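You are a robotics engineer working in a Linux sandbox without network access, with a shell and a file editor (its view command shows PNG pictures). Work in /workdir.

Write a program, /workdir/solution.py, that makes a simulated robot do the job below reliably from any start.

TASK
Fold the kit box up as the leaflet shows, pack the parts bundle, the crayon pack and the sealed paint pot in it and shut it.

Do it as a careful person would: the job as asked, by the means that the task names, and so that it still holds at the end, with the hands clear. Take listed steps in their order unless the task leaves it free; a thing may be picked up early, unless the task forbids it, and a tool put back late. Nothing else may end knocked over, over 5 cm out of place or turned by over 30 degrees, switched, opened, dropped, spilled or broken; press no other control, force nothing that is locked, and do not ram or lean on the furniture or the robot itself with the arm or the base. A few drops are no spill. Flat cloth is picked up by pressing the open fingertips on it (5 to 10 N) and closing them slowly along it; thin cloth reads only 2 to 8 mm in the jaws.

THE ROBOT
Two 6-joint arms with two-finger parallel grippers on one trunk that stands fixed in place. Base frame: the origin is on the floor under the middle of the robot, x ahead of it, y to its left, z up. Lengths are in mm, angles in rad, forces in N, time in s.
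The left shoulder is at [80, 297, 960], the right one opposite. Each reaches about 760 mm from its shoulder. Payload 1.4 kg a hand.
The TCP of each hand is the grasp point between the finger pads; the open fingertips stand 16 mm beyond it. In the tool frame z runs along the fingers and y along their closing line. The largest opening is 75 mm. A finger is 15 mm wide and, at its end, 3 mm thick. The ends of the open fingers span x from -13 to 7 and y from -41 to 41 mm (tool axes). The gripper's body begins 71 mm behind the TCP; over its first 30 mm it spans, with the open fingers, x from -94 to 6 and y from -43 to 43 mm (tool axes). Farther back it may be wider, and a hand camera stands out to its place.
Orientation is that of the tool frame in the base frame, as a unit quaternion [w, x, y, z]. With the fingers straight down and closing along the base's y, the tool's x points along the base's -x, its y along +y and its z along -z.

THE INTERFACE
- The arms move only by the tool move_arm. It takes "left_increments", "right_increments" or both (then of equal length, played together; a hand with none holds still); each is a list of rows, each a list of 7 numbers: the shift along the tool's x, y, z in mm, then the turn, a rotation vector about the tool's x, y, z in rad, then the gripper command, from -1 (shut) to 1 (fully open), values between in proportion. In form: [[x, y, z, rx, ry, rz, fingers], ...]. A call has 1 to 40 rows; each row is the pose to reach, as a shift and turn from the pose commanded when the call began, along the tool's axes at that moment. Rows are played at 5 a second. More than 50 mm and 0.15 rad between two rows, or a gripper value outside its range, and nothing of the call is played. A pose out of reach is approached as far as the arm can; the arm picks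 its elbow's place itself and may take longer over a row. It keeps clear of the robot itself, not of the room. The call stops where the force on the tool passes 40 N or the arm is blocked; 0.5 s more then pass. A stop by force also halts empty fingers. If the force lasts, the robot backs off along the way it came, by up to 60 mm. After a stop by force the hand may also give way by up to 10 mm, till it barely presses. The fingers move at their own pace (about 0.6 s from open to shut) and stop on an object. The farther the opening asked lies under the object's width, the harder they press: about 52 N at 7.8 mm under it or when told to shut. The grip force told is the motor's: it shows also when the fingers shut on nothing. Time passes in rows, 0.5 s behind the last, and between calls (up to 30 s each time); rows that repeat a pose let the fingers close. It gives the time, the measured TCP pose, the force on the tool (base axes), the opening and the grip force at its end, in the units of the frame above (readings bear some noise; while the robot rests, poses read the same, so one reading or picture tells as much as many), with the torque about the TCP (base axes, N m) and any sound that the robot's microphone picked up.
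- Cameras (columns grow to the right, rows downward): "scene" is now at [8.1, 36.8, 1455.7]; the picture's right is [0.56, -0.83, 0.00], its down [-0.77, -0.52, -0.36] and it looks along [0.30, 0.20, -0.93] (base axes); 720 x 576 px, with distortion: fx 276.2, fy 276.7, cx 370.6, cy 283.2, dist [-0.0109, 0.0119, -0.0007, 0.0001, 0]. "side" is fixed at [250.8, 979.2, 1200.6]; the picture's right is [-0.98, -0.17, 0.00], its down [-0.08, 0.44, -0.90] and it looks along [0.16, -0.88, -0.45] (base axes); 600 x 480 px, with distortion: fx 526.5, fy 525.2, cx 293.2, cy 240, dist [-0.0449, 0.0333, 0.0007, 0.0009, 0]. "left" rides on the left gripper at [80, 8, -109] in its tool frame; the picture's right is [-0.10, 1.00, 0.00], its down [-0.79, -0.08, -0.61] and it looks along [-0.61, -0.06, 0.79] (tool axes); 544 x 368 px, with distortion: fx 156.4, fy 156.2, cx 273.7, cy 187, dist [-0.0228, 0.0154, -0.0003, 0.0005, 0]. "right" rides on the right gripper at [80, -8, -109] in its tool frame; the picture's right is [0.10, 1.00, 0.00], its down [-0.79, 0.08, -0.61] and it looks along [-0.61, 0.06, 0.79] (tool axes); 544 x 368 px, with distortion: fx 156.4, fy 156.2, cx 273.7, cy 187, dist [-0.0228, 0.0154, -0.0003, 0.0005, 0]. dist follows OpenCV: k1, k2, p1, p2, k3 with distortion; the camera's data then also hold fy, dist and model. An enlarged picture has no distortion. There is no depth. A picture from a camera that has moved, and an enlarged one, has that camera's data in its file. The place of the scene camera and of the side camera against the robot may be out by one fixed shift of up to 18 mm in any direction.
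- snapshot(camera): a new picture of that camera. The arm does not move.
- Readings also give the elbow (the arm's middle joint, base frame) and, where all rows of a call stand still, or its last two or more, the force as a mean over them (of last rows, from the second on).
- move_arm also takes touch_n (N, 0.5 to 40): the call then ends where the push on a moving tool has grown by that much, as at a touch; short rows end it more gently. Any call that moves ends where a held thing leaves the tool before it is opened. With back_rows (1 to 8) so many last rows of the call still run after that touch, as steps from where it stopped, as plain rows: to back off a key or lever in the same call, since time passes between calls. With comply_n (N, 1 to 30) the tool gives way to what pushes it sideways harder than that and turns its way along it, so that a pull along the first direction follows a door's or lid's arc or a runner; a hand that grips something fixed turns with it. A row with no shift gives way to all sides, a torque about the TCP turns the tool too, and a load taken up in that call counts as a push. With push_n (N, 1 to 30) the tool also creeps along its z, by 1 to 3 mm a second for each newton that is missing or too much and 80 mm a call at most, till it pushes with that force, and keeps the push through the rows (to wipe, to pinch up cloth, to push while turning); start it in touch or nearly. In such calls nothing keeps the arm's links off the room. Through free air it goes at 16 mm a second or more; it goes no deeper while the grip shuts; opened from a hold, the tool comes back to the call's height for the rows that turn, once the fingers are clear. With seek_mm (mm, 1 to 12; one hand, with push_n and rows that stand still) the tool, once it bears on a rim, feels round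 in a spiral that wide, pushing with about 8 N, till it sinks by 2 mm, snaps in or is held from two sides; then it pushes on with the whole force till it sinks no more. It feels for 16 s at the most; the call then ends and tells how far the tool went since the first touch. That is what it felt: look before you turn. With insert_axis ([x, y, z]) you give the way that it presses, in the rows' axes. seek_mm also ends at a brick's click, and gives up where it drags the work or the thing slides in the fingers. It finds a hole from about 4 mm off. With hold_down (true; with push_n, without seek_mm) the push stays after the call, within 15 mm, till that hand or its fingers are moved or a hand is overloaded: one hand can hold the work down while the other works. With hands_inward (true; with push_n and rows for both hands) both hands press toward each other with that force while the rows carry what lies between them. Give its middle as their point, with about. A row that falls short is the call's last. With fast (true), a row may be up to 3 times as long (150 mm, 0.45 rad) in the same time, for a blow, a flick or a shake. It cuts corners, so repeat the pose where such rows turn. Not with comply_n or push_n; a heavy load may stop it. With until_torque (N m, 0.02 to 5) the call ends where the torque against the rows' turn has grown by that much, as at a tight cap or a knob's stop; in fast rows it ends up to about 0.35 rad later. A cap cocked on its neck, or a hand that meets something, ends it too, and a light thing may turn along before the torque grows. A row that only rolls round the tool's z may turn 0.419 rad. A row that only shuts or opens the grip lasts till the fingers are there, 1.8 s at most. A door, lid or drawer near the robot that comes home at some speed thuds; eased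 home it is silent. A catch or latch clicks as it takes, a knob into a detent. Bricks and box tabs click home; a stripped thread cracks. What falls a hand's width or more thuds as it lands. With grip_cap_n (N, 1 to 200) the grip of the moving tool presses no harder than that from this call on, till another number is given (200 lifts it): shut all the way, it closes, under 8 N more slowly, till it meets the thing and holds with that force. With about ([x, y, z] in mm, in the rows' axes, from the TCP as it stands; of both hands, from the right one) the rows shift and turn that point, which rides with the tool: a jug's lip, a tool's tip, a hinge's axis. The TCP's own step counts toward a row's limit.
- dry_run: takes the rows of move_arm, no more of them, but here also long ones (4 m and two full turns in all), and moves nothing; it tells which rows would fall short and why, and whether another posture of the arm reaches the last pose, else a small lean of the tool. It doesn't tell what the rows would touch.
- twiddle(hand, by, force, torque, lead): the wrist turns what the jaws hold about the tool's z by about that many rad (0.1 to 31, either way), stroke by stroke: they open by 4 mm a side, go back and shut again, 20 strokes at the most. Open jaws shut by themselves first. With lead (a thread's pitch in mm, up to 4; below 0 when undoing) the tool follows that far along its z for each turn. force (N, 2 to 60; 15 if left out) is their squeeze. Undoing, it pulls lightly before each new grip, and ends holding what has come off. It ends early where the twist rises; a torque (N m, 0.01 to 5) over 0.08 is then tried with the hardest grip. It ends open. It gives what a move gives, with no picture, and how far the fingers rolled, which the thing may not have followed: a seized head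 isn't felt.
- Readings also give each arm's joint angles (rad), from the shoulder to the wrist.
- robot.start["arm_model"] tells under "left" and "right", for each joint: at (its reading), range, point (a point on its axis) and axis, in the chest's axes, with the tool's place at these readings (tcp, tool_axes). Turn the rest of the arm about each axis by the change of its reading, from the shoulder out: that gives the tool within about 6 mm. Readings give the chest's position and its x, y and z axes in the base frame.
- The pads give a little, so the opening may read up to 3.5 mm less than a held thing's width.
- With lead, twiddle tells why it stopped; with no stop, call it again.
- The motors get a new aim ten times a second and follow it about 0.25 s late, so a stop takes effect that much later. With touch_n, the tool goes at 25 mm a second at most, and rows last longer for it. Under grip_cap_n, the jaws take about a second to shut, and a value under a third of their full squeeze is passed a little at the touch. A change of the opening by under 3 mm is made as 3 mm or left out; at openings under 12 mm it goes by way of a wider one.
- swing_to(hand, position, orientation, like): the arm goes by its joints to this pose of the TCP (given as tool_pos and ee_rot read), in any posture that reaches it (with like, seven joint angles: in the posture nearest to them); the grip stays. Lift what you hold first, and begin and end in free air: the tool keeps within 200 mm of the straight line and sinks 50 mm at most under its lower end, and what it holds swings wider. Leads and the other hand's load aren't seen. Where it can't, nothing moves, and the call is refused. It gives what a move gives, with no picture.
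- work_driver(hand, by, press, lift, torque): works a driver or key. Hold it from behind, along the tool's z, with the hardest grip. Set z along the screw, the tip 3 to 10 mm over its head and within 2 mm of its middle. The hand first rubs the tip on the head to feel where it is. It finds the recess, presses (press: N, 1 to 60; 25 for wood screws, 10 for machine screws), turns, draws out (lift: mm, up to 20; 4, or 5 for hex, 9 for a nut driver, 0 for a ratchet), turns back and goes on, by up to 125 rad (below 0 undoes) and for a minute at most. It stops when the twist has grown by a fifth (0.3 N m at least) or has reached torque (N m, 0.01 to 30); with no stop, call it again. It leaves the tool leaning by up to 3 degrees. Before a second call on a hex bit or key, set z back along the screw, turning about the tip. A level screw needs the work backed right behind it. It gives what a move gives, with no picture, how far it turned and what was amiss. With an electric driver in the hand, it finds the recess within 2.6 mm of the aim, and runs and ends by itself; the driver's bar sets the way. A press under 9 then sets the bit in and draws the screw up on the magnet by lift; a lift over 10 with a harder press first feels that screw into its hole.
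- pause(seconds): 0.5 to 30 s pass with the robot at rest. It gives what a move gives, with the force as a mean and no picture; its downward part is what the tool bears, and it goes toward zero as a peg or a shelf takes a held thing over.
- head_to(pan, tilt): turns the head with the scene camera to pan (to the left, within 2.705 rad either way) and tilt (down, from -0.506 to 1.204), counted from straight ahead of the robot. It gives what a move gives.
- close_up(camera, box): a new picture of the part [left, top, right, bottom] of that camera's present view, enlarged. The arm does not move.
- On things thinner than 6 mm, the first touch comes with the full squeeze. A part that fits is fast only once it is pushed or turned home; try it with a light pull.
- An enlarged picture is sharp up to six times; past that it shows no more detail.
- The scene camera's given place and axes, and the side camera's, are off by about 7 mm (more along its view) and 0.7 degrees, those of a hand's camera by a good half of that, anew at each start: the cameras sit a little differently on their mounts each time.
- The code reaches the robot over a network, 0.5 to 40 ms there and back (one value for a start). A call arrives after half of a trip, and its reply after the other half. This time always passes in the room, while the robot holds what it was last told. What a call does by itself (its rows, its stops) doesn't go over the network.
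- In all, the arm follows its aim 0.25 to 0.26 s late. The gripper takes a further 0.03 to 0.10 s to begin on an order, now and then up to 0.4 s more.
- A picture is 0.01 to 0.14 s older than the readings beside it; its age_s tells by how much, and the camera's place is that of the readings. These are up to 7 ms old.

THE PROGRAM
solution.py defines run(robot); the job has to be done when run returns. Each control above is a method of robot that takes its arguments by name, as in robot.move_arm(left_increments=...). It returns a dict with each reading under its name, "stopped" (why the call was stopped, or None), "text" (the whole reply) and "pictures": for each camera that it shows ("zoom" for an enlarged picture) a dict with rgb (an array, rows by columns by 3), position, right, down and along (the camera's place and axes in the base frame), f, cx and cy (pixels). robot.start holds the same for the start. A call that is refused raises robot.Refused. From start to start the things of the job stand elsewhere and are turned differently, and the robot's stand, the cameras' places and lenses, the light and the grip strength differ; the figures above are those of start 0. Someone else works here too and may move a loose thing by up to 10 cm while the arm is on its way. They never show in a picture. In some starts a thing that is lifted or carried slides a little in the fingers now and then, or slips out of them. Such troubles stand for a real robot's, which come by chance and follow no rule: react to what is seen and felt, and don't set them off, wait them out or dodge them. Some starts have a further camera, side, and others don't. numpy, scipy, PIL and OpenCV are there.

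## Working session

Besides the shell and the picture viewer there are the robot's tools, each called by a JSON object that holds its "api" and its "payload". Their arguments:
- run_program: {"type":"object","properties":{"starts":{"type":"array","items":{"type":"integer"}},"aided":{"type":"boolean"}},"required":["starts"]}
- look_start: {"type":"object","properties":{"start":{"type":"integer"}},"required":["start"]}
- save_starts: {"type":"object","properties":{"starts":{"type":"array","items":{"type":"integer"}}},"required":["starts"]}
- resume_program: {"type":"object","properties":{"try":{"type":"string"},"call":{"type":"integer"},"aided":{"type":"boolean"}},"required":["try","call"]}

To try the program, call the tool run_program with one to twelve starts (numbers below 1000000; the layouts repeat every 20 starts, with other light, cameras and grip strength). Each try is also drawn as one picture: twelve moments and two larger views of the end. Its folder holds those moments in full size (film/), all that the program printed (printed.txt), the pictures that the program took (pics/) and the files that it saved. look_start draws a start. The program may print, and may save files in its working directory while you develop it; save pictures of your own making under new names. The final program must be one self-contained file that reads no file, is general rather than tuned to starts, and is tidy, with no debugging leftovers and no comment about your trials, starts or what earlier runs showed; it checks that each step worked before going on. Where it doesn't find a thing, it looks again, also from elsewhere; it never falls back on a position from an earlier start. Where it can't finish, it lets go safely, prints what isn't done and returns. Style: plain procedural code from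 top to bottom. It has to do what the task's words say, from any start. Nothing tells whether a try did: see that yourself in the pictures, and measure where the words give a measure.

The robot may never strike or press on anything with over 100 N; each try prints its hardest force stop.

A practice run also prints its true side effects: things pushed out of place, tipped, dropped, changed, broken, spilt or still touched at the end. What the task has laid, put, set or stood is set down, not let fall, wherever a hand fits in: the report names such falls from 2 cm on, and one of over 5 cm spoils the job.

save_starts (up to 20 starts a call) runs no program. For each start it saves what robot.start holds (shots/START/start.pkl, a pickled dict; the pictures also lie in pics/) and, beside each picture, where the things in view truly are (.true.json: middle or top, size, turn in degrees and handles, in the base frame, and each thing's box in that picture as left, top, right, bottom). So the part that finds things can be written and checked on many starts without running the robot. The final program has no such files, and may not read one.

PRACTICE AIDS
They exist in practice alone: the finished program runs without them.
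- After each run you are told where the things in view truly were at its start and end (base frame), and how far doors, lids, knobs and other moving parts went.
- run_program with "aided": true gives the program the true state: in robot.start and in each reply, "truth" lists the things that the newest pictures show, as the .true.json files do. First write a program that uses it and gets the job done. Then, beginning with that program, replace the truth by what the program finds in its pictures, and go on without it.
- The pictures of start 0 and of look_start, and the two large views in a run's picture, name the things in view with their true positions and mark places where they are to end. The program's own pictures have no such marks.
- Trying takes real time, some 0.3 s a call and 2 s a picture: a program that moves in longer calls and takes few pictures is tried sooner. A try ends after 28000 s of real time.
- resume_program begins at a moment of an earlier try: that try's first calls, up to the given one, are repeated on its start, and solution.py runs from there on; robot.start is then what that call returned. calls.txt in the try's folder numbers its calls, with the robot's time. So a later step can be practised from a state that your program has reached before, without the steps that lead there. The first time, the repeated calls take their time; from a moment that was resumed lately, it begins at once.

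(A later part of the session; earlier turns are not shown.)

View /workdir/pics/a.png

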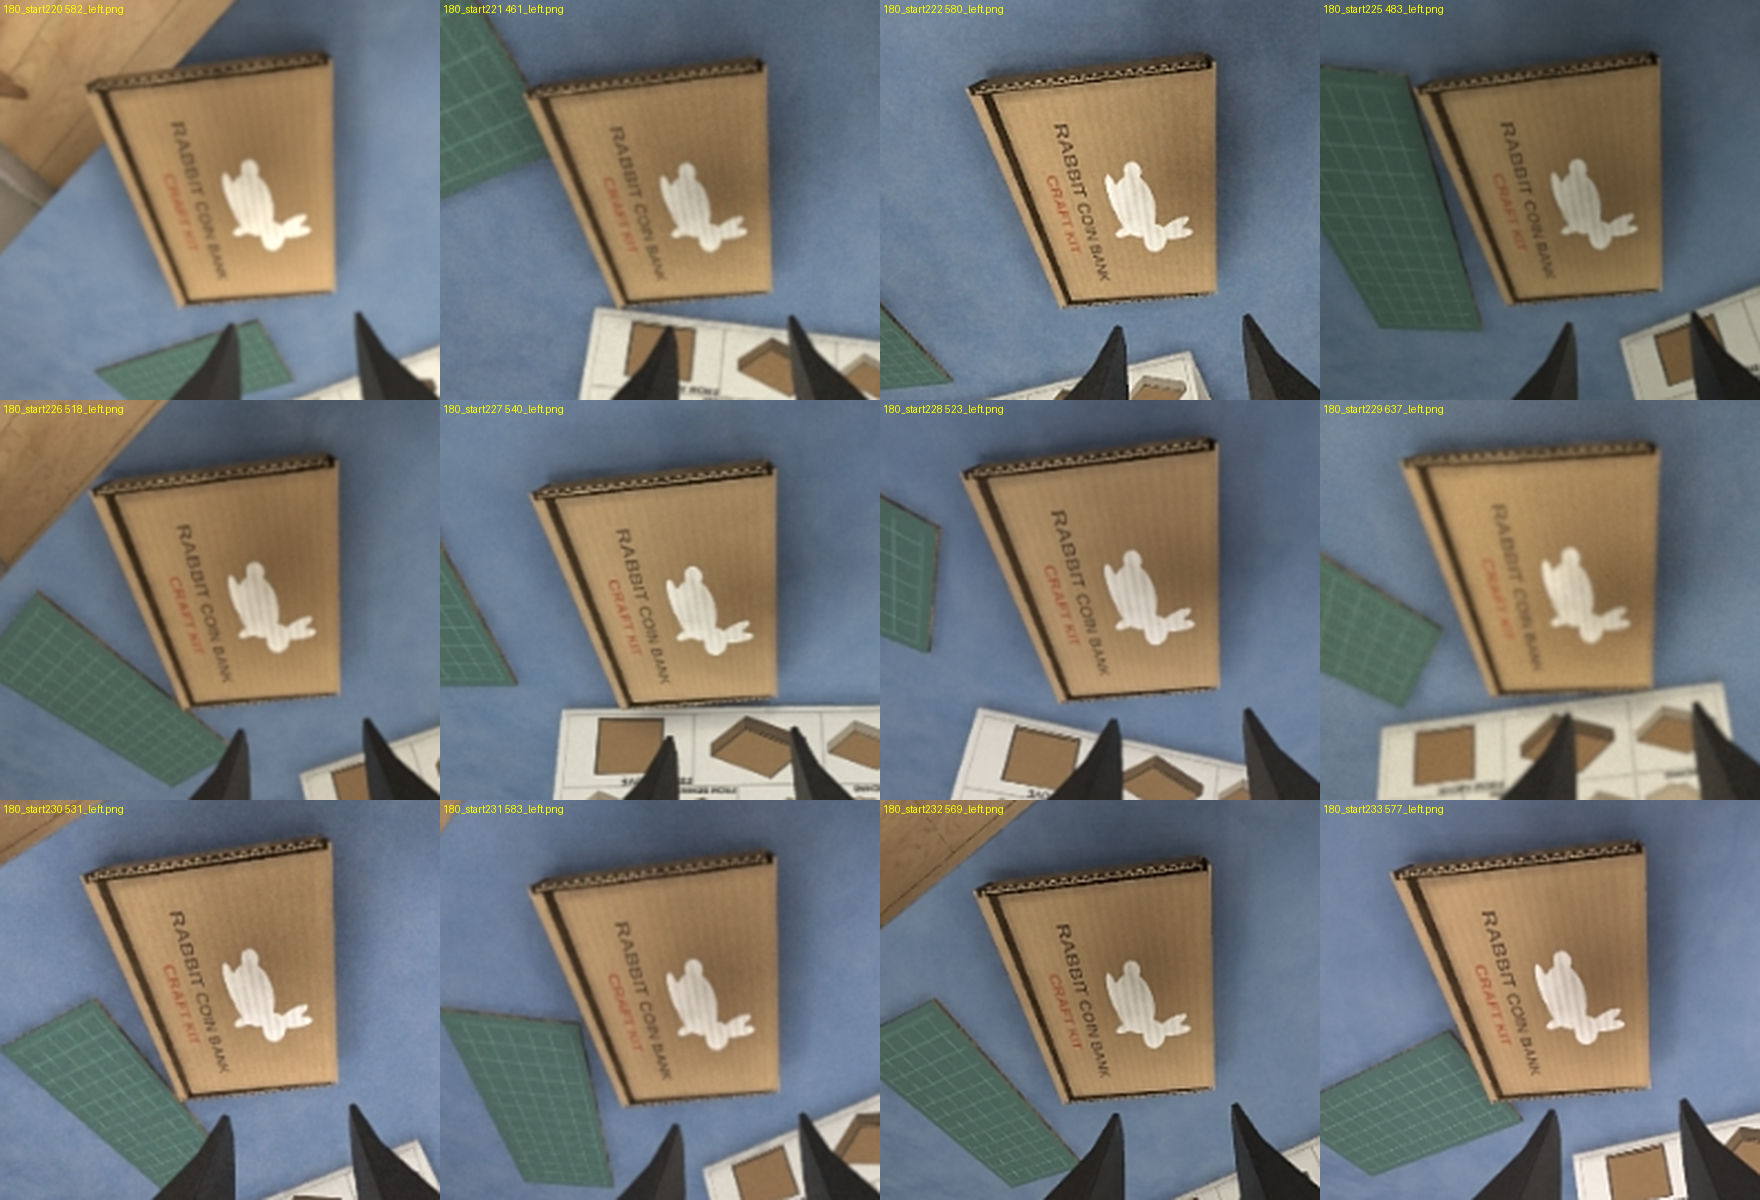

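View /workdir/pics/b.png

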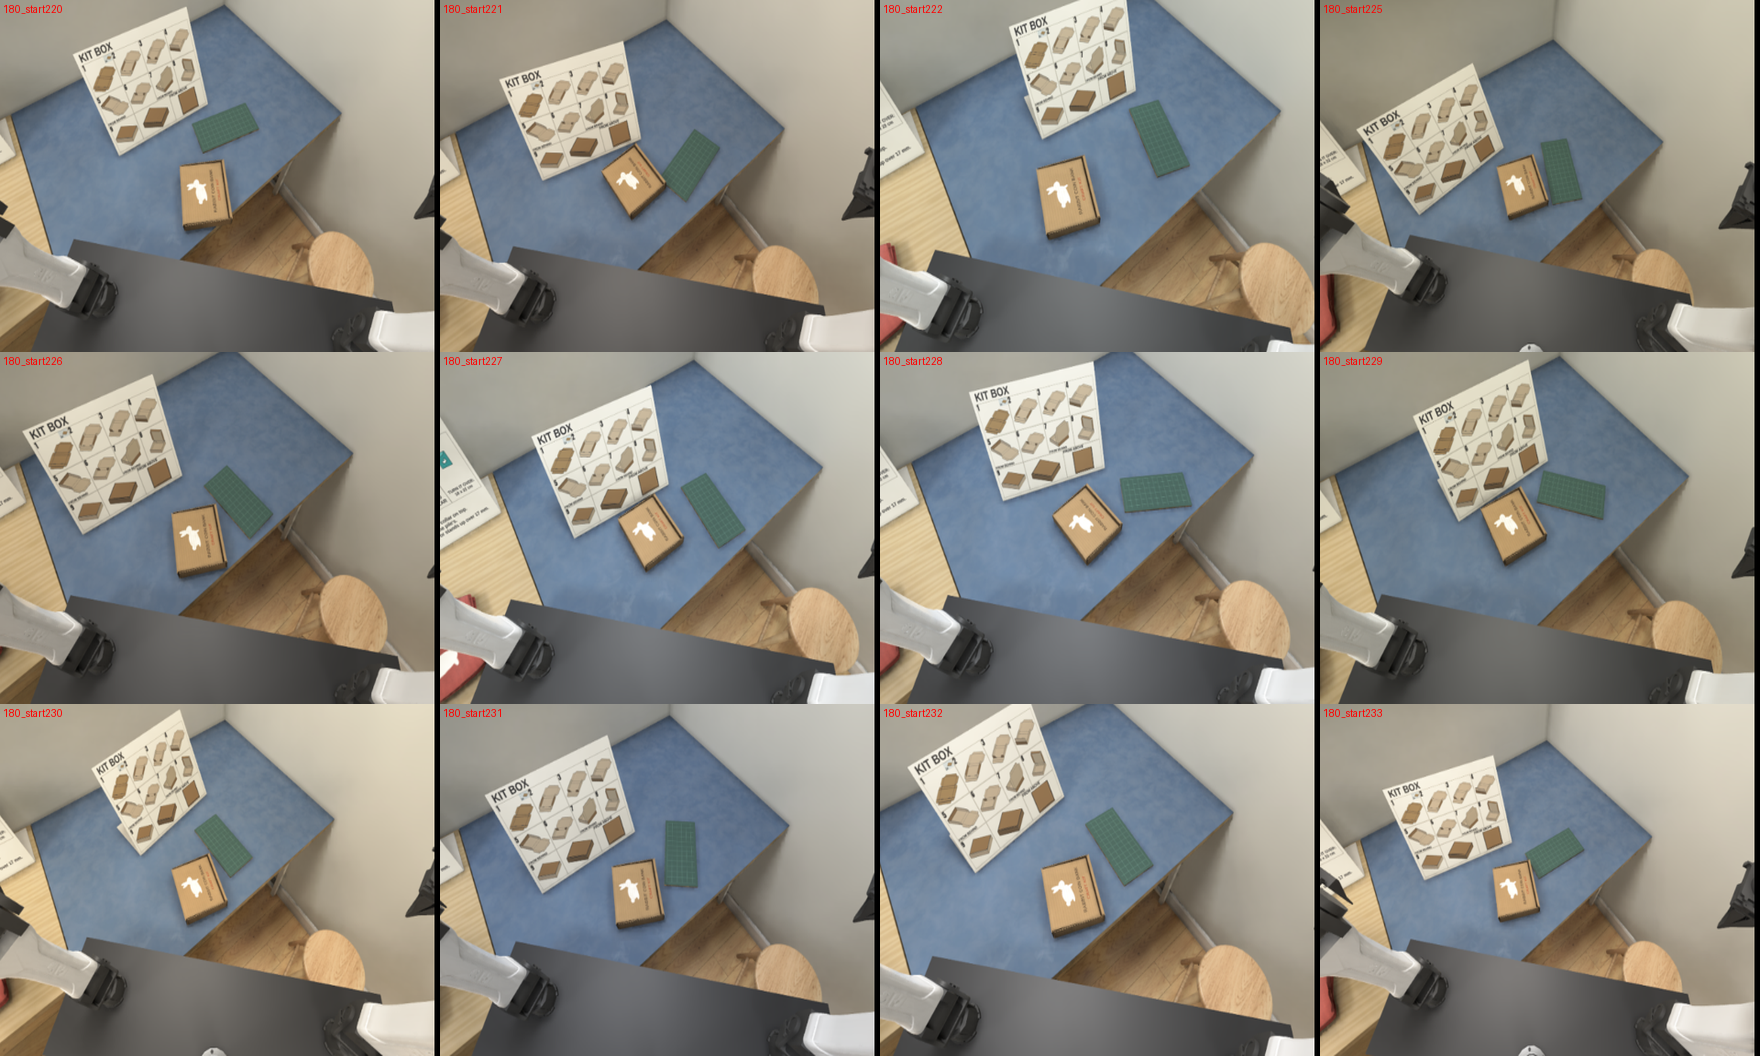

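```bash
cd /workdir; cmp solution.py sol_v10.py && cmp solution.py runs/180_start220/solution.py && echo same; grep -n -E "print\(|#dev|once|pickle|open\(|glob|truth|say\(|keep\(|tell\(|pic\(|told|^import|^from|sleep" solution.py; sed -n 1,30p solution.py; grep -n "^ *#" solution.py; tail -32 solution.py
```

```text
same
6:import re
8:import numpy as np
9:import cv2
10:from scipy.ndimage import map_coordinates
11:from scipy.optimize import least_squares
12:from scipy.spatial.transform import Rotation
1456:    print(f"{S['reply']['clock']:.0f} s, {job.__name__.replace('_', ' ')}: {str(trouble).split(';')[0]}. Trying again.")
1718:        print(f"Not done: {', '.join(name for name, _ in steps)} ({trouble}).")
1723:            print(f"A hand could not be drawn back all the way ({trouble}).")
"""Fold the kit box, pack the three goods in it and shut it.

Card springs back, so each hinge is bent past the angle at which it is to stay. Places are given in the box's own
frame, which the cameras bring up to date before each step. Lengths are in mm, forces in N.
"""
import re

import numpy as np
import cv2
from scipy.ndimage import map_coordinates
from scipy.optimize import least_squares
from scipy.spatial.transform import Rotation

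HANDS = ("left", "right")
X, Y, Z = np.eye(3)

# The arm: lengths in mm, joint limits, and how its soft joints behave.
SIGN = {"left": -1, "right": 1}
BASE = {"left": np.array([60.0, 300, 960]), "right": np.array([60.0, -300, 960])}
LOW = np.array([-2.583, -1.536, 0.035, -1.536, 0.035, -2.059])
HIGH = np.array([3.019, 2.059, 3.054, 1.536, 3.107, 2.059])
UPPER, FORE, BEND, WRIST, TCP_X, TCP_Z = 264.0, 252.25, 0.2402, 74.0, 44.1, 166.4
STIFF = np.array([80.0, 80, 80, 10, 10, 10])
TIP = np.array([0.0, 0, 16])
PARKED, DRAWN_IN = {"left": -1.3, "right": -0.5}, (0, 1.7, 1.3, 1.57, 0)
# Balls (middle in the tool's frame, radius) that hold a hand, and the front edge (x, z) of the shelf that bears the arms.
HAND_BALLS = np.array([(-44, 0, -95, 48), (-44, 0, -166, 45), (80, 8, -109, 36), (0, 0, 0, 25)])
SHELF = (160, 862)
TABLE = 740.0

17:# The arm: lengths in mm, joint limits, and how its soft joints behave.
26:# Balls (middle in the tool's frame, radius) that hold a hand, and the front edge (x, z) of the shelf that bears the arms.
332:# The kit box in its own frame (u across, v toward the lid), measured flat: each panel's parent, a point
333:# of its hinge, the heading in which it lies from that hinge, and its outline.
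367:# The tints of all that lies on the table, against the table's blue.
794:# Places (x, y, heading) to which the box may be carried.
798:# For each try at a side: whether a hard crease comes first, and by how many degrees the outer fingertip dips.
1137:        # A hard push makes the ears give way: they must spring back before the top comes down on them.
1276:# How far out the lid's top edge is, and the fingertip's way from upright on: the angle, its distance from the hinge, the lean.
1498:# The goods: length, width and height, and the place in the box.
        goods = find_goods()
        packed = {name: x for name, x in goods.items()
                  if spare(x[:2], extent(name, x[2]), {other: y for other, y in goods.items() if other != name}) > -4}
        if len(packed) == len(goods):
            return
        name = min(goods.keys() - packed.keys(), key=lambda name: toward_shoulder("right", goods[name] * [1, 1, 0])[1])
        try:
            put_in(name, goods[name], packed)
        except (Stuck, S["robot"].Refused) as trouble:
            setback(put_in, trouble)
            S["failures"] += 1
            back_off()
    raise Stuck("not all the goods are in the box")


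def run(robot):
    steps = [("folding the box", (fold_tray, fold_back, fold_lid)), ("packing the goods", (lambda: attempt(pack, tries=3),)),
             ("shutting the box", (lambda: attempt(shut),))]
    wake(robot)
    try:
        attempt(calibrate)
        while steps:
            for part in steps[0][1]:
                part()
            steps.pop(0)
    except (Stuck, robot.Refused) as trouble:
        print(f"Not done: {', '.join(name for name, _ in steps)} ({trouble}).")
    for leave in [back_off] * bool(steps) + [lambda: park("left"), lambda: park("right")]:
        try:
            leave()
        except (Stuck, robot.Refused) as trouble:
            print(f"A hand could not be drawn back all the way ({trouble}).")
```

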